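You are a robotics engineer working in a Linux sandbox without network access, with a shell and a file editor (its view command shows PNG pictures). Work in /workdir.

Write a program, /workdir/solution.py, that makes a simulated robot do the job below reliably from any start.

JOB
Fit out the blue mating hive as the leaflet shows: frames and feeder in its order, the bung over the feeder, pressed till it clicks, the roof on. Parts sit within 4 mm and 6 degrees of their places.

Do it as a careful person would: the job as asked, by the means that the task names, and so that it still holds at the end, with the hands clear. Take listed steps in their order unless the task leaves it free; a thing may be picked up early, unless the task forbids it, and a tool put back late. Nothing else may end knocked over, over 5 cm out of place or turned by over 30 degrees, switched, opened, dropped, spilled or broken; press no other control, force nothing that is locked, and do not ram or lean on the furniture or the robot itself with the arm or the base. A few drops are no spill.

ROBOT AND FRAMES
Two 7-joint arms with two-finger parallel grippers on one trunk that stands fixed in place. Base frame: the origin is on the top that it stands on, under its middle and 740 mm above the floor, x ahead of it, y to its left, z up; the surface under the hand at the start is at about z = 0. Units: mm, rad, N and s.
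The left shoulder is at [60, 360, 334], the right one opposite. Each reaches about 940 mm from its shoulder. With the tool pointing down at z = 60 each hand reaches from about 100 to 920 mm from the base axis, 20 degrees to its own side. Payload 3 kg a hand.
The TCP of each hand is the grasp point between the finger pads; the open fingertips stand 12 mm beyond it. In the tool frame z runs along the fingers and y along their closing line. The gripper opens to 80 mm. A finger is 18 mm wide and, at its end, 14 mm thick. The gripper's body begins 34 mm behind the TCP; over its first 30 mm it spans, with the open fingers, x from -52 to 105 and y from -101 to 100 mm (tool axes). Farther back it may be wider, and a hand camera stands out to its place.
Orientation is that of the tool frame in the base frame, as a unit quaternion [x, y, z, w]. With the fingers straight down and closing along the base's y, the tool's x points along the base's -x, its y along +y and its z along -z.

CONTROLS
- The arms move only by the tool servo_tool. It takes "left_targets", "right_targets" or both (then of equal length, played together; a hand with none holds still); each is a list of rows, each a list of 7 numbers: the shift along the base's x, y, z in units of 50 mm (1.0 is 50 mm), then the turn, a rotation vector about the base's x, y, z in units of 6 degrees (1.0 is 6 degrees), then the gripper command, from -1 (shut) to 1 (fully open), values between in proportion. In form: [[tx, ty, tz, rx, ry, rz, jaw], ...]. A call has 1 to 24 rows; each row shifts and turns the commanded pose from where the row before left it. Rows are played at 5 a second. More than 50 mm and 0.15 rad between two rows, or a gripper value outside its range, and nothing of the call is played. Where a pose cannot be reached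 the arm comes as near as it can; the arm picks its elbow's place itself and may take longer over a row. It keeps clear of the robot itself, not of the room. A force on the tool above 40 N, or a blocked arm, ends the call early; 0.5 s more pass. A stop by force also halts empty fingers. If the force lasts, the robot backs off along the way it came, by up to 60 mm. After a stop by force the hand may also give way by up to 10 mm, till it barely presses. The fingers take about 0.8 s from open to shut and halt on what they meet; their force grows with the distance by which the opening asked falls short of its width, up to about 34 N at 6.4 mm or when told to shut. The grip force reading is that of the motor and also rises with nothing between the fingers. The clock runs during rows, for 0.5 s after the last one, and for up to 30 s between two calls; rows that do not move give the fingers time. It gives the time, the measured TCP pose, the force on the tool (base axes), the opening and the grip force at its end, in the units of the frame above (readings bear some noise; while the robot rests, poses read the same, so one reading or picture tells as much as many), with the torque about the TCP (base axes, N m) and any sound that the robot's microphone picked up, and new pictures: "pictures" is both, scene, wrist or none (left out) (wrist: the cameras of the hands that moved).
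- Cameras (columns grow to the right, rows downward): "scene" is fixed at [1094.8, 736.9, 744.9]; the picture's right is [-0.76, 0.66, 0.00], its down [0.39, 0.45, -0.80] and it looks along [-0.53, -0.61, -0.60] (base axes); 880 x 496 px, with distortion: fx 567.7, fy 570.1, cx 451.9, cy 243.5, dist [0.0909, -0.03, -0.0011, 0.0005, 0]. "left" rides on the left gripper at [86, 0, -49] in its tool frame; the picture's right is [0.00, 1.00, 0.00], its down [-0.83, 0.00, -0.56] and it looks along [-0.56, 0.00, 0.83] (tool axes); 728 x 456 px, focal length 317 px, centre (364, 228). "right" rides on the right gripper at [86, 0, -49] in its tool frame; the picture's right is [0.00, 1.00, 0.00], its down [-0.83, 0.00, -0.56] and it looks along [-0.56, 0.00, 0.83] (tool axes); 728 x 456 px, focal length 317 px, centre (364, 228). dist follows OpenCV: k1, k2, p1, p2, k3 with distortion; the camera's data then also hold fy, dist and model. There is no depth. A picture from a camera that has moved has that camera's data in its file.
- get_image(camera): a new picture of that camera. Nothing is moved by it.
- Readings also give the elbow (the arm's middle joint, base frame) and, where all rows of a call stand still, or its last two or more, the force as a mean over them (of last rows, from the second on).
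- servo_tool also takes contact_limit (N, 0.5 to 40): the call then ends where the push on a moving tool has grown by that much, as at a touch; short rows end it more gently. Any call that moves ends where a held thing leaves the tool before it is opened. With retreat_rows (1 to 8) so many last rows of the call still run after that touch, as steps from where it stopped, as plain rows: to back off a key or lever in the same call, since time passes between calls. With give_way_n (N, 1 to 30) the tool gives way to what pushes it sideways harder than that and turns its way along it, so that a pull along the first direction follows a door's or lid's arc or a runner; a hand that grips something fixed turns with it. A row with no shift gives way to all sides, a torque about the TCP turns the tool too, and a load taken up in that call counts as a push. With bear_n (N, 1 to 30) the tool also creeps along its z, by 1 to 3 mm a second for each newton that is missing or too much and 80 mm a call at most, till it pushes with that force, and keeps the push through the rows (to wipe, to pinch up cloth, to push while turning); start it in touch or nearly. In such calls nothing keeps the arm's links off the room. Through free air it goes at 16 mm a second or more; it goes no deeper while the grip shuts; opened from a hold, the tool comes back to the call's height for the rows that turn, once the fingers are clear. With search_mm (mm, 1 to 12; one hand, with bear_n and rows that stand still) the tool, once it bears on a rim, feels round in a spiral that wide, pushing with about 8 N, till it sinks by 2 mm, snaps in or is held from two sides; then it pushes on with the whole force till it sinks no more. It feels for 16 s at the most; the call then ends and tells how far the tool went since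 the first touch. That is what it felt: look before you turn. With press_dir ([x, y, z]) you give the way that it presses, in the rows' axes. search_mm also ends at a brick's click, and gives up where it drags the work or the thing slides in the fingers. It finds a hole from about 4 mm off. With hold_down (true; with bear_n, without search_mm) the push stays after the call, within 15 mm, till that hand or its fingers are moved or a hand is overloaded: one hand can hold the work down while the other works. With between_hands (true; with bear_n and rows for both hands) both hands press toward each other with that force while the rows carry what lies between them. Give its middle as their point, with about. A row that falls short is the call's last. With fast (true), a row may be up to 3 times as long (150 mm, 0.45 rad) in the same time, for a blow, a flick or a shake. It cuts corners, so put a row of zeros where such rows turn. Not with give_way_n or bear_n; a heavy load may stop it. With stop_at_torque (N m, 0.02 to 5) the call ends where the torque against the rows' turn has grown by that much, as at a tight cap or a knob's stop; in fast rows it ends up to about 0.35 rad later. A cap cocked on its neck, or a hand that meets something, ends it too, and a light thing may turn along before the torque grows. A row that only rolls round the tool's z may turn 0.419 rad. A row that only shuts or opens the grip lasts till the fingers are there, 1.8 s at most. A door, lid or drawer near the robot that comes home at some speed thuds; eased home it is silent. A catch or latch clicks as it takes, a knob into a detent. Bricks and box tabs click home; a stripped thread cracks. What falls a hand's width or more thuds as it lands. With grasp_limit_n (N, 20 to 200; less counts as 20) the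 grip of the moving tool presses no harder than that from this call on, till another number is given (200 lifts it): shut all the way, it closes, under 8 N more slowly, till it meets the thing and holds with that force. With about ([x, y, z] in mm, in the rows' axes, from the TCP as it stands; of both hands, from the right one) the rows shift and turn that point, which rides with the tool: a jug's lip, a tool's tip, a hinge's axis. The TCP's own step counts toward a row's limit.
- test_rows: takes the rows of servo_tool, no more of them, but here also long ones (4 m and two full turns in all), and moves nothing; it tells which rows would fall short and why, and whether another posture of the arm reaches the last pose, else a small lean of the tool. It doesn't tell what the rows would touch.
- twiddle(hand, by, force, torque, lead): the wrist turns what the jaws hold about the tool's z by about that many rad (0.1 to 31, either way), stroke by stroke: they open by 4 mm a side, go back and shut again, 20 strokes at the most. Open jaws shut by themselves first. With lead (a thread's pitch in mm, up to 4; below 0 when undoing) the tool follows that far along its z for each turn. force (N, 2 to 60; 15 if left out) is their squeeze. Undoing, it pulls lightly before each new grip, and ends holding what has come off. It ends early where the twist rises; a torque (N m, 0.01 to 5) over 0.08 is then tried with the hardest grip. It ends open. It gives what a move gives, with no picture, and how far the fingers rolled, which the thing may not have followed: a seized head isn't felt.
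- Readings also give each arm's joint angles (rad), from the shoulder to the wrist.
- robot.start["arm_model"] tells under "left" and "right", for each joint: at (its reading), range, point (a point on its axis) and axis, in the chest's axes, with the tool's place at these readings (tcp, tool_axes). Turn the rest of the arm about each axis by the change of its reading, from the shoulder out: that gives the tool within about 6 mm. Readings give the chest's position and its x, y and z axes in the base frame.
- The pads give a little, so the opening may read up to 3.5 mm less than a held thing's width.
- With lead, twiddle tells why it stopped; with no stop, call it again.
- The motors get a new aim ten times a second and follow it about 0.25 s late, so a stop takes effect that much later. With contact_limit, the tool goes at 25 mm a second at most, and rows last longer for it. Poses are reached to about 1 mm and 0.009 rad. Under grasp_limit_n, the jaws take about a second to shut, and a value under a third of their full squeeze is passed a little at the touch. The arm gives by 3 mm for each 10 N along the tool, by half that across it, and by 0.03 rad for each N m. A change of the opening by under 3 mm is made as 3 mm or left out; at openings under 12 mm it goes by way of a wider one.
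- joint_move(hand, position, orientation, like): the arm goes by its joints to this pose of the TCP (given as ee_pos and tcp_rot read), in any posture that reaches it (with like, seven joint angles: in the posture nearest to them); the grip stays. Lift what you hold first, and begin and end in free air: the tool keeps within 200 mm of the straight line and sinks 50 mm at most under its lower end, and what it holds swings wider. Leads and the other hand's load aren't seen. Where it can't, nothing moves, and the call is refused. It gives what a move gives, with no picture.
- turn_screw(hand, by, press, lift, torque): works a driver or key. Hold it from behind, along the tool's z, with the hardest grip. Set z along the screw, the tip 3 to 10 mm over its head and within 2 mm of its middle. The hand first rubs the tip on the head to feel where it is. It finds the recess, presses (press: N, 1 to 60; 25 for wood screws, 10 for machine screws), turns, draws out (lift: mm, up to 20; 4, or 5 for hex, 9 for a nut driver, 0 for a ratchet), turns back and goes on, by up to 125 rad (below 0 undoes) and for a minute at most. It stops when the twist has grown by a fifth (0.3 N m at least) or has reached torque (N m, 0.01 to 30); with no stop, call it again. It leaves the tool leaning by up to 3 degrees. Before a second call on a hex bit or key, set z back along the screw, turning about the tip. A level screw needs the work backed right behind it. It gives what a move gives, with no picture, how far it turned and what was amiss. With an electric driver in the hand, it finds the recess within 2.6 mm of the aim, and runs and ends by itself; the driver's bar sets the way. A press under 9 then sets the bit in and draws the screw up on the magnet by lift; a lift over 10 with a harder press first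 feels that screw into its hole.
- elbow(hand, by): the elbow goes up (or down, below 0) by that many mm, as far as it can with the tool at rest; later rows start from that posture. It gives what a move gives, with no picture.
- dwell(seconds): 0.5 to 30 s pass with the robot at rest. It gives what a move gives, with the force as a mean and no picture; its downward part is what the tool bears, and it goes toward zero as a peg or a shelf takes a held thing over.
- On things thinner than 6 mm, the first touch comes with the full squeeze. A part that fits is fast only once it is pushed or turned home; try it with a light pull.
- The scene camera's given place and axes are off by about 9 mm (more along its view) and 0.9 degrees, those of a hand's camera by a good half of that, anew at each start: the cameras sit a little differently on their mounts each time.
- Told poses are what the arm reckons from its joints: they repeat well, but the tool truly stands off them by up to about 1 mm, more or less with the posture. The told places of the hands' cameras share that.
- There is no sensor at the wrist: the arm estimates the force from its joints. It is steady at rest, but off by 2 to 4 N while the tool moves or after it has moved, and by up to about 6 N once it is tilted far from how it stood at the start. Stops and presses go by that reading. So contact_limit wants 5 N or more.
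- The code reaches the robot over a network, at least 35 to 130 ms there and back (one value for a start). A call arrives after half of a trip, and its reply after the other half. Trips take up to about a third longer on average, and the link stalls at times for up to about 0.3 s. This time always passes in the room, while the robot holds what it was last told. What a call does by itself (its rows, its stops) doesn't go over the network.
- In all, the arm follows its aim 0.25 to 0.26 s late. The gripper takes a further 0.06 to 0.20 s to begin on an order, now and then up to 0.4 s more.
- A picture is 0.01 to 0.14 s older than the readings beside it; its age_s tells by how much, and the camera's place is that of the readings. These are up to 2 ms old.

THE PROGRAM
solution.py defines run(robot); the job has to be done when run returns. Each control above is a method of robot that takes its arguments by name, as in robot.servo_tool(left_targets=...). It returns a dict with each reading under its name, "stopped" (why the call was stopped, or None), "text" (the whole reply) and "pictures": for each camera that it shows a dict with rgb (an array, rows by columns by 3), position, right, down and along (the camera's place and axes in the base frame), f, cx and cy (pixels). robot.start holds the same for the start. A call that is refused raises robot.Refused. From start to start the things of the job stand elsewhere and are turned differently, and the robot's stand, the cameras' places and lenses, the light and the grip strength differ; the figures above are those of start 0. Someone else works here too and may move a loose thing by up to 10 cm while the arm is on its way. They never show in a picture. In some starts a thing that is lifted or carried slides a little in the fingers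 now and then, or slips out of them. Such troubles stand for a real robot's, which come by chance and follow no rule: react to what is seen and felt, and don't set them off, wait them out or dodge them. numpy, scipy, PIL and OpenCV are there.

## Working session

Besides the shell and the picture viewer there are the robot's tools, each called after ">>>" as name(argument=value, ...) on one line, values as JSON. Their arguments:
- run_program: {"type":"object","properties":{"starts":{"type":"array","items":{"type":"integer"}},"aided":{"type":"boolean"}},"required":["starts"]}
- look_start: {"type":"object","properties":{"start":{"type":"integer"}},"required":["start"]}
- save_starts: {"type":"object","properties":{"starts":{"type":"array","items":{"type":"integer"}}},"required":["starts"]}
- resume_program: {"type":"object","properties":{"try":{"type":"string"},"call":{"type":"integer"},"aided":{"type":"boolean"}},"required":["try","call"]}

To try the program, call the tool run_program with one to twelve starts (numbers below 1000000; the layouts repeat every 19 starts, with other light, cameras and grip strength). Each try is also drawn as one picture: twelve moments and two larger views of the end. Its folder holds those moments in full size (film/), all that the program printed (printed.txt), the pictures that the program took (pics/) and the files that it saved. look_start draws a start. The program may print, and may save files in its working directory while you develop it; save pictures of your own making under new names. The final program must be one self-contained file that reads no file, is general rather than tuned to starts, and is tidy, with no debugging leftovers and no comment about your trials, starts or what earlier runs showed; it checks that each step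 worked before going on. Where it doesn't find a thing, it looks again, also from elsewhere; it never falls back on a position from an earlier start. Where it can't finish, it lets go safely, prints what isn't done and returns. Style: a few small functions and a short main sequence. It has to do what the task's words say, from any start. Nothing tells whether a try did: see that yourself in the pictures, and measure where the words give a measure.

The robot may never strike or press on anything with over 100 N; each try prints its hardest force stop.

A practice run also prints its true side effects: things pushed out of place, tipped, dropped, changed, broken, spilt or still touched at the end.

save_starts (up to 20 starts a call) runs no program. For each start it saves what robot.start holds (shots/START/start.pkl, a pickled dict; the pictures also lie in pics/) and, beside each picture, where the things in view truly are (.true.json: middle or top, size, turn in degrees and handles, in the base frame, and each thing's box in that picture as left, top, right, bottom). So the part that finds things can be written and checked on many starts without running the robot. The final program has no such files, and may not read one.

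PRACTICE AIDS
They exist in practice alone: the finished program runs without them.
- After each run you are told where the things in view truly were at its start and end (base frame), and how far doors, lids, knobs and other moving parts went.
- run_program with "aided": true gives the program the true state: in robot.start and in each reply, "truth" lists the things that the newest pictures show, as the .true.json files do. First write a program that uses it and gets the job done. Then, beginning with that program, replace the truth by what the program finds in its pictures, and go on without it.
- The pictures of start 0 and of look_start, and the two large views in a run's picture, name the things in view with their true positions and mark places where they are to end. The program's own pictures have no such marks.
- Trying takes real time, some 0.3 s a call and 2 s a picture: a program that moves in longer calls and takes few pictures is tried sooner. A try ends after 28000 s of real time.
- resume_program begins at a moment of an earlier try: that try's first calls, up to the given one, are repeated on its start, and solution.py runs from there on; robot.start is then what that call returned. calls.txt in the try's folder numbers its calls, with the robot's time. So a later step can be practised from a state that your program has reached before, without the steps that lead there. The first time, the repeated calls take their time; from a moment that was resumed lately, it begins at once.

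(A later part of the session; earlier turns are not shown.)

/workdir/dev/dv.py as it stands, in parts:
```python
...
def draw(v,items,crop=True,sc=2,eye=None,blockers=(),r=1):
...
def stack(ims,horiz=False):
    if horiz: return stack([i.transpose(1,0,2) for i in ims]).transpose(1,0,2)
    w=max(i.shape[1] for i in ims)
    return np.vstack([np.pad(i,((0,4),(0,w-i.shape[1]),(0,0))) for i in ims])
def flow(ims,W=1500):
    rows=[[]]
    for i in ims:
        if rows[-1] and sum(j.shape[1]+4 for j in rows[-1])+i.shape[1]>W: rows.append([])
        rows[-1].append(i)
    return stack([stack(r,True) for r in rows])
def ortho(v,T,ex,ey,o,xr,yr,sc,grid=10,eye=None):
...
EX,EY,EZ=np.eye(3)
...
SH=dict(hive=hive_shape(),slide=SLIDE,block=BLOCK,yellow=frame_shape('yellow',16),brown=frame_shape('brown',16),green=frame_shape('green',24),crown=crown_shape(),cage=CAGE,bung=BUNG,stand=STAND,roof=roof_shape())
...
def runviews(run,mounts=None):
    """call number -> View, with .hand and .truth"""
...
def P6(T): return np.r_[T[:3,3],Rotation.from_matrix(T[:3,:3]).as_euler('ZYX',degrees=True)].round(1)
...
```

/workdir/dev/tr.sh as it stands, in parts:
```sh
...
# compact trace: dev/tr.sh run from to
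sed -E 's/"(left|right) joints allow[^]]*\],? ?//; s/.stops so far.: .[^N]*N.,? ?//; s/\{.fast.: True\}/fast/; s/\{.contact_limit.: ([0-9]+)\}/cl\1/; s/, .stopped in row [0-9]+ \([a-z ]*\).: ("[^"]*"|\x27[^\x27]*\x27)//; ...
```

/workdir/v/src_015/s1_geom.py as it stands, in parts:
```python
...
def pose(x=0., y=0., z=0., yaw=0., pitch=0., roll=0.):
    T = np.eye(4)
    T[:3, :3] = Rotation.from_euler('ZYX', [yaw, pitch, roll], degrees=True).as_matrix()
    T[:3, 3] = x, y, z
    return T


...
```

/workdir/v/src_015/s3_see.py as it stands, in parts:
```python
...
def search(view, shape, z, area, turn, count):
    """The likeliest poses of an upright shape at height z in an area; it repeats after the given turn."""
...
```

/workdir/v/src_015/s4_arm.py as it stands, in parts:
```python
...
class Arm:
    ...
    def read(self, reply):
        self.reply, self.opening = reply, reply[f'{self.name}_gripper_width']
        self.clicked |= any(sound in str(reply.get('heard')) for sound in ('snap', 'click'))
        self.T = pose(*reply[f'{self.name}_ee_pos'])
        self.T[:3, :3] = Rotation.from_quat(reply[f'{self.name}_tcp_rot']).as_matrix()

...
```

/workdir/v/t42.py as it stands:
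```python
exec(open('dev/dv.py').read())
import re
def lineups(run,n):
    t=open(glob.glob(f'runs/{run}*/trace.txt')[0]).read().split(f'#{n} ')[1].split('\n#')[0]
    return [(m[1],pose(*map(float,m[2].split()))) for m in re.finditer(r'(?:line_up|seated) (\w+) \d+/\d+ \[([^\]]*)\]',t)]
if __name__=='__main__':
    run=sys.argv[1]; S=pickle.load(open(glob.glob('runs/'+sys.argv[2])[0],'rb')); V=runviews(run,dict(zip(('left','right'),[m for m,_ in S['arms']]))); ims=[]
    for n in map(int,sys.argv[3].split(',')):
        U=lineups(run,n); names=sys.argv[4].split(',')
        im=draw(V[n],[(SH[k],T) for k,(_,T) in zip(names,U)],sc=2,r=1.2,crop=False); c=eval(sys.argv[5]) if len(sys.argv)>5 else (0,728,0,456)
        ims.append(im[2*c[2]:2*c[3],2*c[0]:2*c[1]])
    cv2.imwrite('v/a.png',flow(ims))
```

```bash
cd /workdir && for s in 50 51 52 53 54 55 56 57 58 59 60 61; do echo "== $s"; grep -A6 'seated PIC' runs/015_start$s/trace.txt | grep -E '^\s+(seated|rel)' | awk '{printf "%s ", $0; if ($1=="rel") print ""}' | sed -E 's/moved \[[^]]*\]//g; s/ +/ /g; s/seated //g; s/\[ ?[-0-9. ]*\] (blue|wood) / \1 /; s/\[[-0-9. ]*\] rel/rel/' | awk 'NR%2==1{printf "%s | ", $0} NR%2==0{print $0}' | cut -c1-170; done 2>&1 | head -90
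```

```text
== 50
 white 64/71  blue 289/293 rel [ 0.4 -78.5 20.6 0.1 -0.1 -0.4]  |  white 44/82  blue 247/256 rel [ 0.2 -90.7 19.7 0.2 -0.1 -0.2] 
 red 69/79  blue 211/225 rel [ 70.3 -78.5 44.0 0.3 -0.1 -0.2]  |  red 29/92  blue 196/215 rel [ 69.8 -92.3 44.4 0.0 0.3 -0.1] 
 yellow 97/100  blue 368/404 rel [-90.1 -1.1 150.1 -0.0 -0.0 0.1]  |  yellow 76/100  blue 365/400 rel [-90.2 -0.2 155.8 -0.4 0.0 -0.1] 
 brown 84/94  blue 452/508 rel [-54.3 1.2 150.8 -0.1 -0.0 -0.4]  |  brown 60/100  blue 446/502 rel [-54.0 0.3 158.2 -0.3 -0.0 -0.5] 
 brown 88/94  blue 501/571 rel [-18.4 0.8 150.8 0.1 -0.0 -0.4]  |  brown 63/100  blue 495/565 rel [-18.0 0.4 158.1 -0.2 -0.0 -0.4] 
 yellow 94/94  blue 493/571 rel [ 17.9 2.4 151.8 -0.0 -0.1 -0.1]  |  yellow 86/100  blue 487/565 rel [ 17.8 -0.6 154.9 0.1 -0.0 -0.4] 
 yellow 94/94  blue 435/506 rel [ 54.2 2.8 151.9 -0.1 -0.1 -0.1]  |  yellow 84/97  blue 434/505 rel [ 54.1 -3.0 155.6 -0.0 0.0 -0.6] 
 green 90/94  blue 371/417 rel [ 89.9 1.6 151.3 0.2 -0.1 -0.0]  |  green 73/100  blue 376/417 rel [ 89.9 -0.6 157.4 0.0 -0.0 -0.7] 
 wood 233/252  blue 269/282 rel [ 0.7 0.6 150.7 0.0 0.2 0.1]  |  wood 178/253  blue 236/247 rel [ -0.3 0.5 155.5 0.1 1.9 -0.0] 
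 orange 60/67  wood 39/40 rel [-36.5 0.3 -44.7 0.5 0.1 0.0]  |  orange 22/71  wood 39/40 rel [-37.0 3.4 -32.7 -2.3 -0.0 -0.2] 
 brown 94/95  wood 0/0 rel [ 89.4 -0.8 1.2 -119.9 -0.1 0.1]  |  brown 90/90  wood 0/0 rel [ 89.8 -0.5 2.6 -120.5 0.1 0.2] 
== 51
 white 64/69  blue 298/301 rel [ -0.1 -78.3 20.4 0.1 -0.1 -0.5]  |  white 39/77  blue 281/286 rel [ 0.3 -87.6 21.1 -0.4 -0.3 -0.1] 
 red 73/79  blue 195/216 rel [ 70.5 -78.7 44.1 0.5 -0.1 -0.4]  |  red 62/127  blue 185/213 rel [ 68.1 -94.3 44.0 3.3 -0.1 -0.2] 
 yellow 93/94  blue 372/410 rel [-90.1 1.2 150.8 -0.1 0.0 -0.3]  |  yellow 74/97  blue 368/406 rel [-90.3 -0.7 157.2 0.3 0.0 -0.7] 
 brown 87/94  blue 482/524 rel [-54.1 1.1 150.7 0.0 0.0 -0.2]  |  brown 77/103  blue 479/521 rel [-54.2 -1.0 157.3 -0.3 0.1 -0.5] 
 brown 92/100  blue 397/403 rel [-18.1 -0.1 150.7 0.0 -0.0 -0.2]  |  brown 77/100  blue 391/397 rel [-18.0 0.2 156.2 -0.2 0.0 -0.1] 
 yellow 93/94  blue 534/589 rel [ 18.3 2.3 151.6 0.0 -0.0 -0.0]  |  yellow 79/97  blue 531/585 rel [ 18.2 -2.9 156.1 -0.3 -0.0 -0.4] 
 yellow 94/94  blue 481/522 rel [ 53.8 2.6 151.8 -0.2 -0.0 0.0]  |  yellow 90/101  blue 482/522 rel [ 53.7 -1.6 156.4 -0.1 0.0 -0.9] 
 green 93/94  blue 409/449 rel [ 89.8 1.9 151.2 0.1 -0.1 0.1]  |  green 90/100  blue 410/451 rel [ 89.7 -2.5 156.3 -0.0 -0.1 -0.5] 
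 wood 230/278  blue 439/490 rel [ 1.0 -1.1 150.7 0.0 0.1 0.9]  |  wood 242/327  blue 401/441 rel [ -0.1 -0.1 154.7 0.2 1.7 -0.1] 
 orange 54/69  wood 38/38 rel [-35.7 -0.7 -45.3 -0.0 0.1 -0.1]  |  orange 25/71  wood 45/50 rel [-35.4 0.4 -32.3 0.9 0.1 -0.1] 
 brown 91/91  wood 0/0 rel [ 90.7 -0.4 1.2 -120.9 -0.1 -0.0]  |  brown 91/91  wood 0/0 rel [ 91.0 0.1 2.7 -120.8 0.2 -0.0] 
 metal 193/204  blue 0/0 rel [ 1.2 0.2 146.6 -0.3 -0.1 -0.1]  |  metal 80/200  blue 0/0 rel [ -1.1 0.5 158.4 -0.4 0.0 -0.5] 
== 52
 white 64/72  blue 290/293 rel [ -0.8 -79.2 21.0 0.3 0.1 -0.4]  |  white 55/82  blue 239/258 rel [ -0.1 -90.5 20.3 -0.4 -0.4 0.1] 
 red 79/81  blue 207/221 rel [ 69.8 -78.6 44.0 -0.0 -0.1 -0.2]  |  red 34/65  blue 205/218 rel [ 68.8 -89.3 43.4 1.1 0.2 -0.2] 
 yellow 97/100  blue 359/383 rel [-90.0 -0.8 149.7 -0.1 0.0 0.6]  |  yellow 64/100  blue 357/379 rel [-89.7 0.3 158.3 -0.2 0.0 -0.5] 
 brown 91/100  blue 473/499 rel [-54.2 -0.7 150.2 -0.0 -0.0 0.0]  |  brown 61/100  blue 468/493 rel [-54.1 0.3 158.4 0.2 0.0 -0.5] 
 brown 93/100  blue 518/579 rel [-18.2 -0.7 150.3 0.0 -0.0 0.1]  |  brown 71/100  blue 510/572 rel [-17.9 0.3 158.0 0.0 0.0 -0.8] 
 yellow 99/100  blue 544/583 rel [ 17.9 -2.0 150.1 0.0 -0.0 0.8]  |  yellow 69/100  blue 541/579 rel [ 18.0 -1.0 157.2 -0.2 0.1 -0.8] 
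 yellow 93/94  blue 459/518 rel [ 53.6 1.2 151.1 -0.0 -0.0 -0.1]  |  yellow 63/100  blue 450/513 rel [ 54.0 -0.8 157.7 -0.1 0.0 -0.5] 
 green 99/100  blue 402/437 rel [ 89.8 -0.5 150.2 0.2 -0.0 0.7]  |  green 75/100  blue 398/433 rel [ 89.2 0.3 156.9 0.2 -0.0 0.1] 
 wood 243/251  blue 318/333 rel [ 0.8 0.8 150.2 0.0 -0.0 0.1]  |  wood 179/252  blue 222/224 rel [ -0.4 0.6 155.8 0.0 1.8 -0.1] 
 orange 65/69  wood 40/40 rel [-36.3 1.3 -45.1 0.3 0.1 -0.2]  |  orange 29/71  wood 48/49 rel [-34.8 -0.5 -32.5 -0.1 0.1 -0.0] 
 brown 87/94  wood 0/0 rel [ 90.4 -0.3 1.4 -119.4 0.1 0.0]  |  brown 94/95  wood 0/0 rel [ 90.7 -0.9 3.0 -120.0 -0.1 0.1] 
== 53
 white 64/69  blue 291/297 rel [ -0.2 -78.1 20.4 0.0 -0.1 -0.6]  |  white 40/78  blue 271/282 rel [ 0.7 -87.3 21.0 -0.7 -0.1 -0.2] 
 red 70/78  blue 216/226 rel [ 70.2 -78.2 43.9 0.5 0.1 -0.4]  |  red 37/91  blue 202/218 rel [ 70.0 -92.0 44.3 -1.2 0.0 -0.0] 
 yellow 92/94  blue 408/435 rel [-90.2 1.6 151.1 -0.0 -0.0 -0.1]  |  yellow 74/100  blue 405/431 rel [-90.2 -0.4 157.2 0.1 -0.1 -1.0] 
 brown 86/94  blue 492/523 rel [-54.0 0.2 150.6 -0.1 0.1 -0.2]  |  brown 67/100  blue 489/519 rel [-54.3 -0.1 157.8 0.0 -0.0 -0.8] 
 brown 87/94  blue 520/560 rel [-18.3 0.3 150.7 0.1 -0.0 -0.1]  |  brown 66/97  blue 515/556 rel [-17.7 -0.9 157.4 -0.1 -0.0 -0.5] 
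 yellow 93/94  blue 524/564 rel [ 17.9 1.6 151.5 0.0 0.0 -0.0]  |  yellow 63/100  blue 523/558 rel [ 17.9 -0.8 156.6 0.2 -0.0 -0.4] 
 yellow 94/94  blue 467/507 rel [ 54.3 2.2 151.4 0.1 0.0 0.1]  |  yellow 84/97  blue 466/505 rel [ 54.3 -0.3 155.2 0.3 -0.1 -0.2] 
 green 93/94  blue 357/405 rel [ 90.4 1.3 150.9 0.0 0.0 0.1]  |  green 81/95  blue 348/396 rel [ 89.9 0.4 158.9 -0.0 0.0 -0.1] 
 wood 243/250  blue 281/327 rel [ -0.2 0.3 150.1 -0.0 0.0 0.0]  |  wood 180/250  blue 190/199 rel [ -1.2 0.6 155.4 0.2 1.8 -0.3] 
 orange 65/69  wood 38/38 rel [-37.1 1.0 -45.3 0.4 0.2 -0.1]  |  orange 32/71  wood 45/48 rel [-36.2 -0.1 -33.0 0.7 0.0 -0.1] 
 brown 88/90  wood 0/0 rel [ 90.0 -0.1 1.4 -119.8 -0.0 0.0]  |  brown 27/85  wood 9/13 rel [ 89.5 -1.6 6.6 -120.4 -0.0 0.0] 
 metal 198/209  blue 0/0 rel [ 0.0 0.5 146.2 -0.1 -0.1 0.1]  |  metal 76/205  blue 0/0 rel [ -1.0 0.3 159.1 -0.1 -0.4 -0.5] 
== 54
 white 66/71  blue 278/292 rel [ -0.4 -78.4 20.4 -0.1 -0.1 -0.4]  |  white 43/82  blue 230/258 rel [ 0.2 -91.2 20.7 -0.2 -0.1 -0.0] 
 red 75/79  blue 191/208 rel [ 70.2 -78.5 44.1 0.2 0.1 -0.3]  |  red 25/67  blue 194/205 rel [ 69.4 -92.2 43.5 0.1 -0.2 0.2] 
 yellow 92/94  blue 335/415 rel [-89.9 -1.3 151.3 -0.0 -0.0 0.1]  |  yellow 63/100  blue 334/411 rel [-89.9 0.9 156.9 0.4 -0.0 0.9] 
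 brown 88/94  blue 453/495 rel [-54.2 1.4 150.4 0.2 0.0 -0.1]  |  brown 60/100  blue 446/489 rel [-53.9 -1.9 156.8 -0.1 -0.0 -0.4] 
 brown 88/94  blue 457/508 rel [-18.3 -0.6 150.9 -0.0 -0.0 0.1]  |  brown 59/97  blue 450/501 rel [-17.8 0.7 157.6 0.1 0.0 0.3] 
 yellow 93/94  blue 491/538 rel [ 17.7 -1.9 151.4 0.0 0.1 0.0]  |  yellow 66/96  blue 488/534 rel [ 17.8 0.7 156.6 -0.4 0.0 1.1] 
 yellow 93/94  blue 445/490 rel [ 54.2 1.4 151.2 -0.0 -0.0 -0.1]  |  yellow 74/101  blue 445/490 rel [ 54.1 -2.4 156.3 -0.4 0.1 -0.7] 
 green 91/94  blue 345/402 rel [ 90.5 1.1 150.8 0.2 -0.0 -0.0]  |  green 83/97  blue 337/391 rel [ 89.9 0.4 159.0 0.1 -0.0 -0.1] 
 wood 250/275  blue 468/518 rel [ -0.1 0.9 150.0 0.0 -0.1 0.0]  |  wood 213/333  blue 382/403 rel [ -0.6 1.6 157.5 0.1 -0.1 -0.3] 
 orange 65/69  wood 38/38 rel [-36.5 0.5 -44.5 -0.1 0.1 -0.2]  |  orange 25/69  wood 42/48 rel [-35.5 -0.1 -32.6 -0.3 0.0 -0.0] 
 brown 86/90  wood 0/0 rel [ 89.1 0.0 1.4 -120.0 -0.0 -0.0]  |  brown 30/86  wood 9/16 rel [ 90.7 2.6 6.9 -120.4 -0.1 -0.0] 
 metal 196/200  blue 0/0 rel [ 0.7 -0.7 146.1 0.1 0.1 -0.1]  |  metal 79/191  blue 0/0 rel [ -0.2 -0.1 158.5 -0.1 -0.5 -0.4] 
== 55
 white 68/71  blue 280/299 rel [ 0.5 -78.4 20.5 0.0 0.0 -0.5]  |  white 45/81  blue 229/256 rel [ 1.1 -91.2 20.8 -0.1 -0.0 0.0] 
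 red 77/78  blue 203/222 rel [ 70.6 -78.2 44.1 0.2 0.1 -0.2]  |  red 35/93  blue 185/211 rel [ 69.7 -92.7 44.3 -0.6 0.2 0.2] 
 yellow 90/94  blue 376/410 rel [-90.0 1.8 151.1 -0.1 0.0 -0.3]  |  yellow 81/100  blue 374/406 rel [-89.8 -0.1 155.9 -0.5 0.0 -0.1] 
 brown 84/94  blue 456/510 rel [-54.1 1.7 150.7 -0.2 -0.0 -0.3]  |  brown 61/100  blue 454/506 rel [-54.3 0.1 157.8 0.0 -0.0 -0.7] 
 brown 90/94  blue 439/499 rel [-18.5 -2.1 151.3 -0.1 -0.0 0.0]  |  brown 59/100  blue 434/494 rel [-18.1 -0.2 156.8 -0.0 -0.0 0.0] 
 yellow 94/94  blue 475/545 rel [ 18.2 1.9 151.8 -0.1 -0.0 -0.1]  |  yellow 83/100  blue 470/541 rel [ 18.2 -0.3 155.1 0.0 -0.0 -0.6] 
 yellow 94/94  blue 420/508 rel [ 53.8 2.2 152.0 -0.1 0.0 -0.1]  |  yellow 80/100  blue 416/506 rel [ 53.8 -0.7 156.9 0.1 0.0 -1.0] 
 green 94/94  blue 348/395 rel [ 90.6 2.0 151.2 0.1 -0.0 0.1]  |  green 72/100  blue 346/391 rel [ 90.1 0.2 158.5 0.1 -0.0 -0.2] 
 wood 259/268  blue 412/431 rel [ 0.8 1.0 150.4 -0.0 0.1 0.0]  |  wood 184/272  blue 345/364 rel [ 0.1 1.5 154.3 -0.1 1.6 -0.2] 
 orange 64/67  wood 38/38 rel [-35.9 0.4 -44.3 0.2 0.1 -0.2]  |  orange 23/70  wood 44/48 rel [-35.0 0.0 -32.5 0.3 0.1 -0.1] 
 brown 45/65  wood 0/0 rel [ 88.1 0.8 -1.4 -119.6 0.0 0.0]  |  brown 24/86  wood 9/17 rel [ 89.6 2.1 8.9 -119.9 0.0 -0.1] 
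 metal 195/199  blue 0/0 rel [ 0.8 -0.5 146.3 0.0 -0.0 0.1]  |  metal 78/196  blue 0/0 rel [ -1.3 -0.8 159.2 -0.1 0.0 -0.7] 
== 56
 white 82/84  blue 297/301 rel [ -0.5 -78.4 20.6 0.0 -0.1 -0.6]  |  white 49/79  blue 259/274 rel [ 1.6 -88.6 21.4 -3.4 -0.3 0.1] 
 red 83/87  blue 230/242 rel [ 70.5 -78.3 43.8 0.4 0.2 -0.3]  |  red 34/101  blue 211/237 rel [ 69.5 -89.7 44.1 -0.2 0.1 0.0] 
 yellow 100/100  blue 387/437 rel [-90.0 -1.8 150.5 -0.1 0.1 0.9]  |  yellow 79/100  blue 389/433 rel [-89.6 -0.9 156.9 -0.3 -0.1 -0.7] 
 brown 96/100  blue 494/539 rel [-54.4 -0.8 150.6 -0.1 0.1 0.4]  |  brown 73/100  blue 492/537 rel [-53.6 0.1 158.0 -0.0 -0.1 -0.7] 
 brown 94/100  blue 556/617 rel [-18.4 -0.2 150.7 -0.1 0.1 0.4]  |  brown 64/100  blue 555/615 rel [-17.7 -0.5 157.9 -0.1 -0.0 -0.4] 
 yellow 94/100  blue 495/574 rel [ 17.8 -1.5 152.0 0.0 0.1 0.0]  |  yellow 87/100  blue 492/572 rel [ 18.1 -0.9 156.6 0.2 -0.1 -1.1] 
 yellow 100/100  blue 456/507 rel [ 53.7 -0.6 150.7 -0.2 0.1 0.8]  |  yellow 86/100  blue 458/506 rel [ 54.0 -0.0 155.6 -0.3 -0.0 -0.1] 
 green 97/100  blue 347/381 rel [ 89.6 -0.5 150.6 -0.1 0.0 0.7]  |  green 80/100  blue 345/377 rel [ 89.8 -0.8 157.3 0.2 -0.1 -0.7] 
 wood 243/251  blue 295/321 rel [ -0.1 0.6 149.9 -0.1 0.0 -0.0]  |  wood 165/252  blue 220/236 rel [ -0.8 0.4 155.6 -0.1 1.6 -0.2] 
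 orange 64/71  wood 38/38 rel [-36.3 0.7 -45.5 -0.1 0.4 -0.1]  |  orange 34/74  wood 48/51 rel [-37.5 1.7 -32.4 1.2 -0.0 -0.1] 
 brown 100/102  wood 0/0 rel [ 90.1 0.3 1.1 -59.0 -0.0 -0.3]  |  brown 102/102  wood 0/0 rel [ 89.9 0.7 2.5 -60.0 0.1 -0.2] 
 metal 197/210  blue 0/0 rel [ 0.8 -0.6 145.9 -0.2 0.1 -0.1]  |  metal 65/208  blue 0/0 rel [ -2.2 -0.3 158.2 -0.2 -0.1 0.1] 
== 57
```

```bash
cd /workdir && for s in 50 51 52 53 54 55 56 58 59 60 61; do echo "== $s"; awk '/^=== 7/{p=1} /^=== 8/{p=0} p' runs/015_start$s/trace.txt | grep -E 'rel |enter_straight>feel|line_up green' | sed -E 's/"(left|right) joints allow[^]]*\],? ?//; s/\{.stopped.*//; s/ +/ /g; s/\[ /[/g; s/insert>enter_straight>//; s/\{.contact_limit.: ([0-9]+)\}/cl\1/; s/line_up green ([0-9\/]+) \[[^]]*\]/\1/' | cut -c1-110 | head -14; done
```

```text
== 50
 46/49 moved [-0.0 -0.2 -0.0 -0.4 0.0 0.0]
 rel [90.4 -0.1 274.7 0.0 -0.3 -0.4]
 46/50 moved [0.0 0.2 0.4 0.3 0.0 0.0]
 rel [90.0 0.3 174.7 0.1 0.1 0.0]
#209 t352 insert>feel l11 cl8 [394.9 321.2 152.9 -0.6 0.3 -0.1] F [-1.1 -1.4 0.4] w 17.1 
 rel [89.9 1.6 151.3 0.2 -0.1 -0.0]
 rel [89.9 -0.6 157.4 0.0 -0.0 -0.7]
== 51
 37/55 moved [-0.0 -0.2 -0.6 -0.3 -0.0 -0.0]
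 rel [88.8 0.5 274.4 -0.2 -0.5 -0.4]
 45/56 moved [-0.0 1.4 -0.6 -0.8 -0.0 -0.2]
 rel [88.8 2.2 274.5 -0.3 -0.5 -0.9]
 40/55 moved [0.0 0.2 0.4 0.3 -0.0 -0.0]
 rel [90.6 -0.7 174.4 0.2 0.1 0.4]
 47/62 moved [0.1 0.5 -0.3 1.2 -0.1 -0.2]
 rel [90.5 -0.4 173.7 0.0 0.0 1.3]
#177 t308 insert>feel l11 cl8 [378.4 332.0 157.9 -0.2 0.5 0.1] F [-0.8 -0.6 0.7] w 17.0 
#178 t309 insert>feel l4 cl9 [378.5 332.1 157.8 -0.2 -0.0 0.0] F [-0.9 -0.9 0.8] w 17.0 
#179 t311 insert>feel l4 cl12 [378.5 332.2 157.8 0.3 0.1 0.1] F [-1.5 -1.3 0.3] w 17.0 
 34/55 moved [0.0 -0.5 0.1 0.2 -0.0 -0.0]
 rel [90.6 0.1 173.8 -0.2 -0.0 0.2]
 53/61 moved [0.2 -0.5 -2.0 -0.1 -0.0 -0.3]
== 52
 55/57 moved [-0.0 -0.5 0.1 -0.1 0.0 0.1]
 rel [89.5 -0.2 275.3 0.5 -0.2 -0.3]
 54/57 moved [-0.0 -0.1 0.3 0.3 0.0 0.0]
 rel [90.5 -0.9 174.2 -0.0 0.2 0.6]
#173 t306 insert>feel l12 cl8 [382.4 326.8 152.9 1.6 0.1 0.2] F [-0.4 -2.4 -0.2] w 17.3 
 rel [89.8 -0.5 150.2 0.2 -0.0 0.7]
 rel [89.2 0.3 156.9 0.2 -0.0 0.1]
== 53
 45/50 moved [0.0 -0.1 0.4 0.2 0.0 -0.0]
 rel [89.7 0.1 275.0 -0.1 0.1 0.3]
 42/50 moved [0.0 0.1 0.4 0.3 -0.0 0.0]
 rel [90.6 0.7 174.4 0.4 -0.2 0.1]
 43/50 moved [0.1 -0.1 1.1 -0.4 0.0 0.2]
 rel [90.7 0.5 175.1 0.6 -0.2 -0.6]
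#199 t355 insert>feel l12 cl8 [378.1 357.0 160.8 0.3 -1.1 -0.0] F [-1.3 1.0 -0.6] w 17.3 
 38/50 moved [0.0 -0.0 0.1 -0.3 0.0 -0.0]
 rel [89.9 -0.5 174.5 -0.2 0.1 0.1]
 38/49 moved [0.2 1.0 1.9 -0.2 -0.1 -0.2]
 rel [90.3 0.5 176.3 -0.3 -0.0 0.3]
#203 t360 insert>feel l11 cl8 [377.9 357.1 153.3 0.3 0.2 -0.1] F [0.3 0.4 1.4] w 17.3 
 rel [90.4 1.3 150.9 0.0 0.0 0.1]
 rel [89.9 0.4 158.9 -0.0 0.0 -0.1]
== 54
 29/43 moved [0.0 -0.4 0.1 -0.0 0.0 -0.0]
 rel [89.2 -0.3 274.5 0.1 -0.0 0.1]
 37/44 moved [-0.1 0.1 1.4 0.1 0.0 -0.0]
 rel [88.9 0.2 275.9 0.0 0.0 0.2]
 34/44 moved [-0.0 0.0 0.7 0.4 0.0 -0.0]
 rel [91.1 0.2 174.9 0.1 0.2 0.2]
 35/46 moved [-0.1 0.0 1.2 -0.1 0.0 -0.0]
 rel [91.1 0.2 175.4 0.0 0.3 -0.2]
#183 t338 insert>feel l12 cl8 [380.0 76.6 162.2 3.6 -0.9 -0.1] F [0.5 -0.5 -0.3] w 17.1 
 32/43 moved [-0.0 -0.5 0.1 -0.2 -0.0 0.0]
 rel [90.6 -0.8 174.4 -0.2 -0.1 -0.1]
 33/44 moved [-0.1 -0.5 0.9 -1.1 -0.0 0.0]
 rel [90.7 -0.7 175.1 -0.1 -0.1 -1.0]
#187 t343 insert>feel l12 cl8 [378.8 76.6 153.2 3.7 0.2 -0.3] F [1.4 1.8 6.8] w 17.1 
== 55
 37/44 moved [-0.0 -0.7 0.1 -0.3 -0.0 0.0]
 rel [89.1 -0.7 275.0 -0.2 -0.3 -0.2]
 34/44 moved [0.0 -0.3 1.2 -0.0 -0.0 -0.2]
 rel [89.3 -0.2 276.1 -0.4 -0.3 0.0]
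 40/44 moved [-0.0 -0.0 0.5 0.3 -0.0 -0.0]
 rel [90.6 -0.2 174.5 -0.2 -0.1 0.6]
#177 t318 insert>feel l12 cl8 [375.9 69.0 163.7 4.1 -0.3 -0.0] F [-1.9 1.4 -0.6] w 17.1 
 37/43 moved [-0.0 0.0 0.1 -0.1 -0.0 -0.0]
 rel [89.9 -0.6 174.9 -0.2 -0.0 -0.2]
 35/46 moved [0.0 1.0 2.1 -0.4 -0.0 -0.1]
 rel [90.3 0.4 176.9 -0.3 -0.0 -0.5]
#181 t323 insert>feel l12 cl8 [375.0 69.5 154.1 3.8 -0.1 -0.0] F [-3.2 1.1 4.5] w 17.1 
 rel [90.6 2.0 151.2 0.1 -0.0 0.1]
 rel [90.1 0.2 158.5 0.1 -0.0 -0.2]
== 56
 25/66 moved [0.0 0.5 -0.2 0.0 -0.0 -0.0]
 rel [90.6 0.0 275.2 -0.1 0.0 0.3]
 54/67 moved [0.5 0.7 -2.5 -2.0 -0.1 -0.1]
 rel [91.7 0.1 272.8 -0.2 -0.1 -1.8]
 54/68 moved [0.0 0.0 -0.0 0.4 -0.0 -0.0]
 rel [89.8 0.1 174.1 -0.0 0.1 0.1]
 57/68 moved [0.2 -0.0 -0.8 1.8 -0.0 -0.2]
 rel [89.7 0.0 173.3 -0.3 0.1 1.5]
#188 t339 insert>feel l12 cl8 [383.9 365.6 170.1 0.3 1.4 0.3] F [-0.5 -0.1 -1.6] w 17.1 
 55/67 moved [0.0 0.1 -0.1 -0.5 -0.0 -0.1]
 rel [90.2 0.3 174.7 -0.2 0.4 -0.3]
 59/68 moved [0.1 -0.1 -1.6 1.3 -0.0 -0.5]
 rel [89.8 0.1 173.2 -0.7 0.5 1.6]
#192 t344 insert>feel l12 cl8 [383.7 366.3 159.6 0.6 1.9 0.1] F [-1.1 -0.1 -0.7] w 17.1 
== 58
 44/57 moved [0.0 0.1 1.2 0.6 0.0 -0.0]
 rel [89.8 0.6 276.6 -0.2 -0.0 0.1]
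 45/57 moved [0.1 0.3 1.7 0.7 0.0 -0.1]
 rel [89.8 0.8 277.0 -0.2 -0.0 0.2]
 46/57 moved [0.0 0.3 0.6 0.6 0.0 -0.0]
 rel [89.4 -0.7 174.4 -0.1 -0.0 0.7]
 43/54 moved [0.1 -0.9 2.3 2.0 -0.0 -0.2]
 rel [89.6 -2.0 175.9 -0.3 -0.1 2.2]
#190 t336 insert>feel l12 cl8 [378.4 279.7 163.3 2.3 -1.0 -0.1] F [-1.4 0.3 -1.6] w 17.5 
 50/57 moved [0.0 0.1 0.3 0.2 0.0 0.0]
 rel [90.1 0.7 173.9 0.5 0.1 0.2]
 43/54 moved [0.1 -1.5 1.6 1.6 -0.0 -0.1]
 rel [90.3 -0.9 175.1 0.3 0.1 1.6]
#194 t340 insert>feel l12 cl8 [378.5 279.9 163.0 2.4 -1.4 0.2] F [-2.4 0.2 -1.3] w 17.5 
== 59
 45/46 moved [-0.0 0.5 -0.2 0.3 0.0 -0.1]
 rel [89.8 0.0 274.4 -0.2 0.2 0.0]
 45/45 moved [-0.0 0.0 0.2 -0.1 0.0 -0.1]
 rel [90.0 0.5 174.5 -0.2 0.0 0.1]
 45/46 moved [-0.0 0.0 0.3 0.1 -0.0 -0.2]
 rel [90.1 0.5 174.6 -0.3 0.0 0.2]
#189 t321 insert>feel l11 cl8 [403.6 -2.9 152.9 -178.7 0.1 -0.2] F [1.7 2.5 0.7] w 17.1 
 rel [89.6 -1.1 151.4 0.0 0.0 0.0]
 rel [89.7 -0.1 156.0 0.1 0.0 0.0]
== 60
 67/68 moved [-0.0 -0.3 -0.2 0.0 -0.0 0.1]
 rel [89.5 0.1 274.3 0.1 -0.2 0.1]
 68/68 moved [0.0 0.0 0.1 0.2 -0.0 0.1]
 rel [91.0 -0.4 174.4 0.1 0.2 0.2]
#173 t290 insert>feel l11 cl8 [389.8 305.2 153.5 0.5 -0.7 -0.0] F [0.6 1.7 -1.1] w 17.3 
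 rel [89.7 -0.7 150.3 0.2 -0.1 0.7]
 rel [89.8 0.2 158.3 0.1 -0.0 -0.5]
== 61
 34/46 moved [0.0 -0.7 0.2 0.0 -0.0 -0.0]
 rel [89.7 -0.8 274.7 0.2 -0.2 0.3]
 34/46 moved [0.0 -0.7 0.2 0.1 0.0 -0.0]
 rel [89.7 -0.8 274.7 0.2 -0.2 0.3]
 37/46 moved [-0.0 0.1 0.5 0.4 0.0 0.0]
 rel [89.5 0.5 174.5 0.2 0.1 0.4]
 29/45 moved [0.1 -0.5 2.3 0.2 0.0 -0.0]
 rel [89.8 -0.0 176.2 0.2 0.1 0.2]
#178 t300 insert>feel l12 cl8 [374.0 325.5 152.6 -1.4 0.1 0.2] F [-0.5 0.2 1.6] w 17.5 
 rel [90.2 -0.7 150.6 -0.2 -0.0 0.5]
 rel [89.8 0.2 158.4 -0.1 -0.0 -0.3]
```

```bash
cd /workdir && export OMP_NUM_THREADS=1 && cat > v/t50.py <<'E'
exec(open('v/t42.py').read().split("if __name__")[0])
ims=[]
for run,n in (('015_start53',197),('015_start54',181),('015_start55',175),('015_start58',188)):
    V=runviews(run); n=min(V,key=lambda k:abs(k-n)); U=lineups(run,n)
    print(run,n,[(t['name'],t['centre'],t['yaw'],t['tilt']) for t in V[n].truth if 'feeder' in t['name'] or 'body' in t['name']], P6(U[0][1]))
    im=draw(V[n],[(SH[k],T) for k,(_,T) in zip(('green','hive'),U)],sc=2,r=1.2,crop=False)
    ims.append(im[2*110:2*456,2*180:2*550])
cv2.imwrite('v/a.png',flow(ims))
E
python3 v/t50.py
```

```text
015_start53 197 [('hive body', [387.0, 267.0, 79.0], 91.0, 0), ('frame feeder', [378.0, 358.0, 126.0], 91.0, 0)] [377.8 357.2 174.5  90.9  -0.2   0.1]
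015_start54 181 [('hive body', [395.0, -13.0, 79.0], 94.0, 0), ('frame feeder', [381.0, 77.0, 125.0], 94.0, 1)] [380.   77.8 174.9  93.8   0.2   0.2]
015_start55 175 [('hive body', [392.0, -21.0, 79.0], 94.0, 0), ('frame feeder', [377.0, 69.0, 126.0], 94.0, 0)] [376.8  69.6 174.7  93.5  -0.1   0.7]
015_start58 188 [('hive body', [391.0, 190.0, 79.0], 92.0, 0), ('frame feeder', [381.0, 278.0, 125.0], 92.0, 1)] [378.8 278.8 174.5  92.3   0.    0.7]
```

View /workdir/v/a.png

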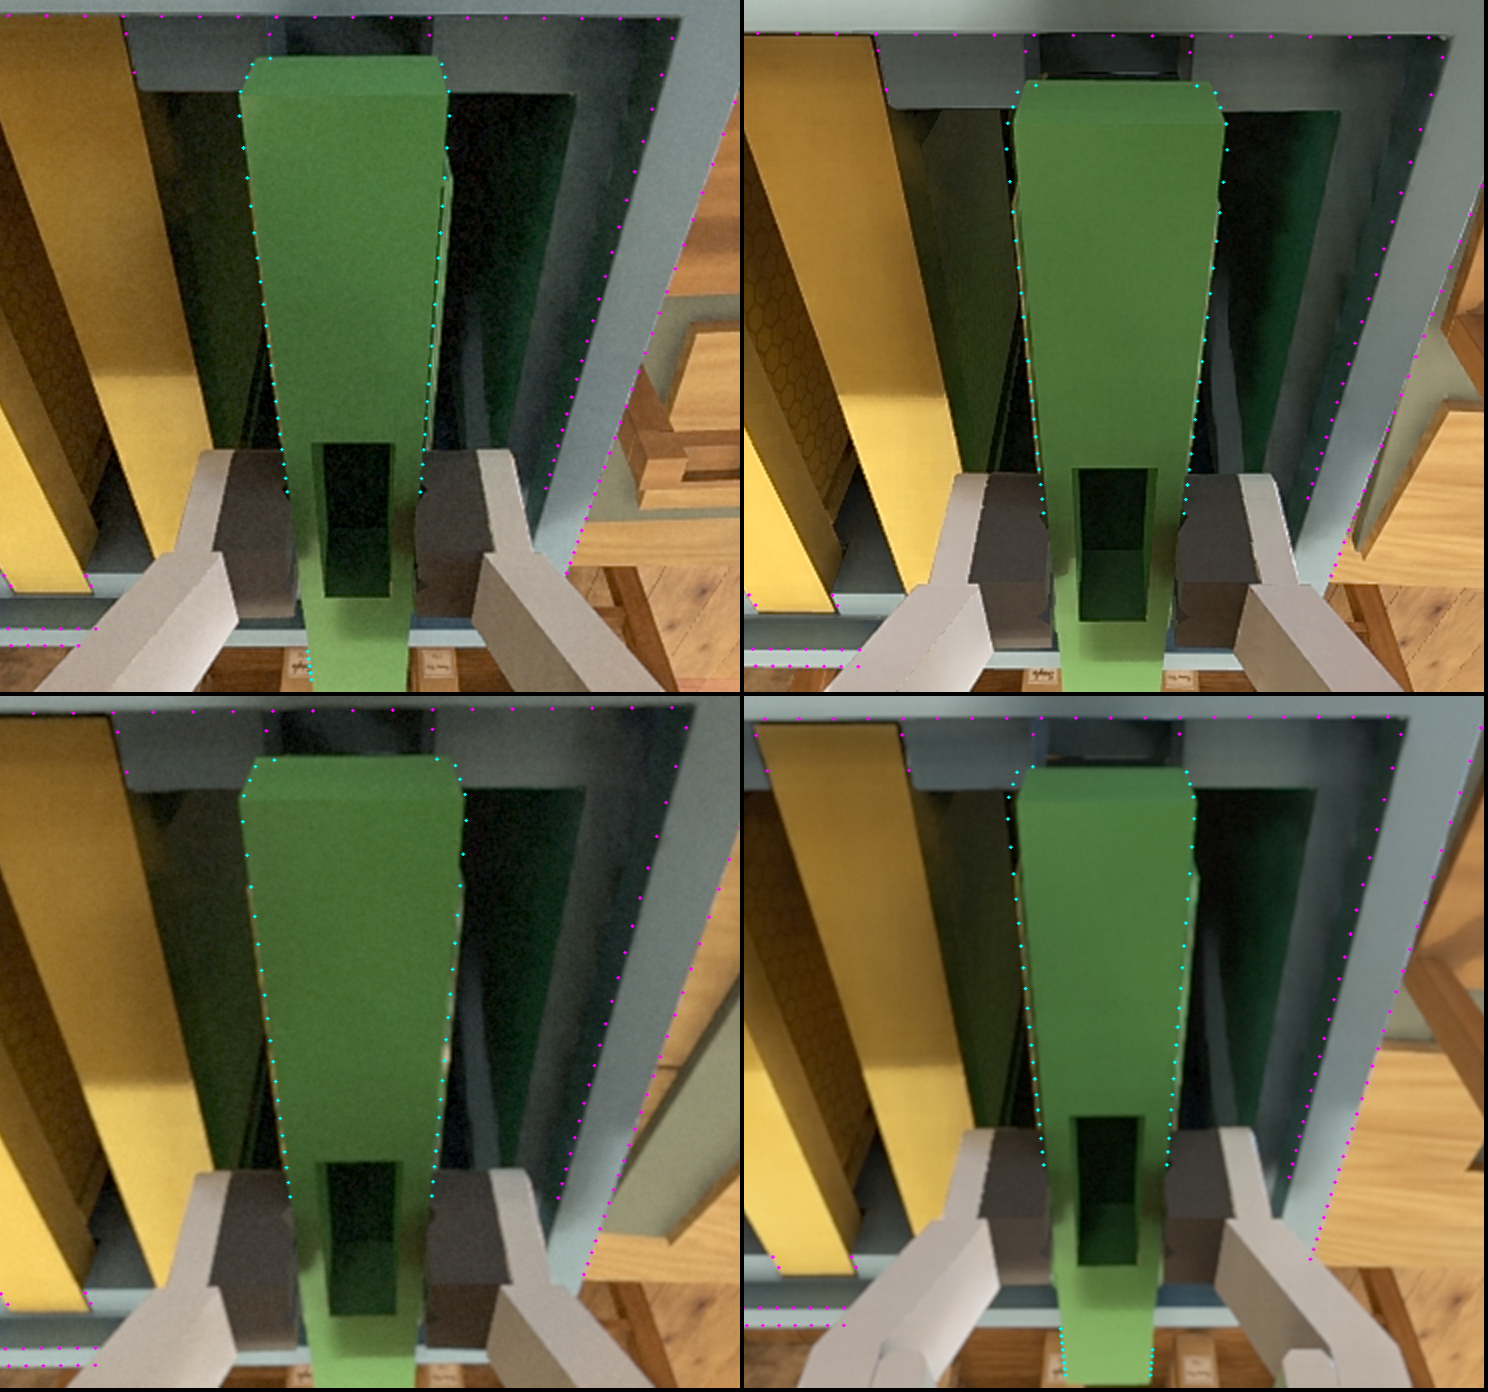

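```bash
cd /workdir && export OMP_NUM_THREADS=1 && cat > v/t51.py <<'E'
exec(open('v/t42.py').read().split("if __name__")[0])
ims=[]
for run in ('015_start52','015_start60','015_start59'):
    V=runviews(run); t=open(f'runs/{run}/trace.txt').read().split('=== 7')[1].split('=== 8')[0]
    for m in re.finditer(r'#(\d+) (\S*)(take|seated) PIC',t):
        n=int(m[1])
        if m[3]=='take':
            q=re.search(r'put take feeder \[([^\]]*)\]',t[m.end():]); T=pose(*map(float,q[1].split()))
        else: T=lineups(run,n)[0][1]
        ims.append(ortho(V[n],T,EY,EX,(0,0,0),(-75,75),(-18,18),9,5))
cv2.imwrite('v/a.png',stack(ims[:5]))
E
python3 v/t51.py
```

```text
(no output)
```

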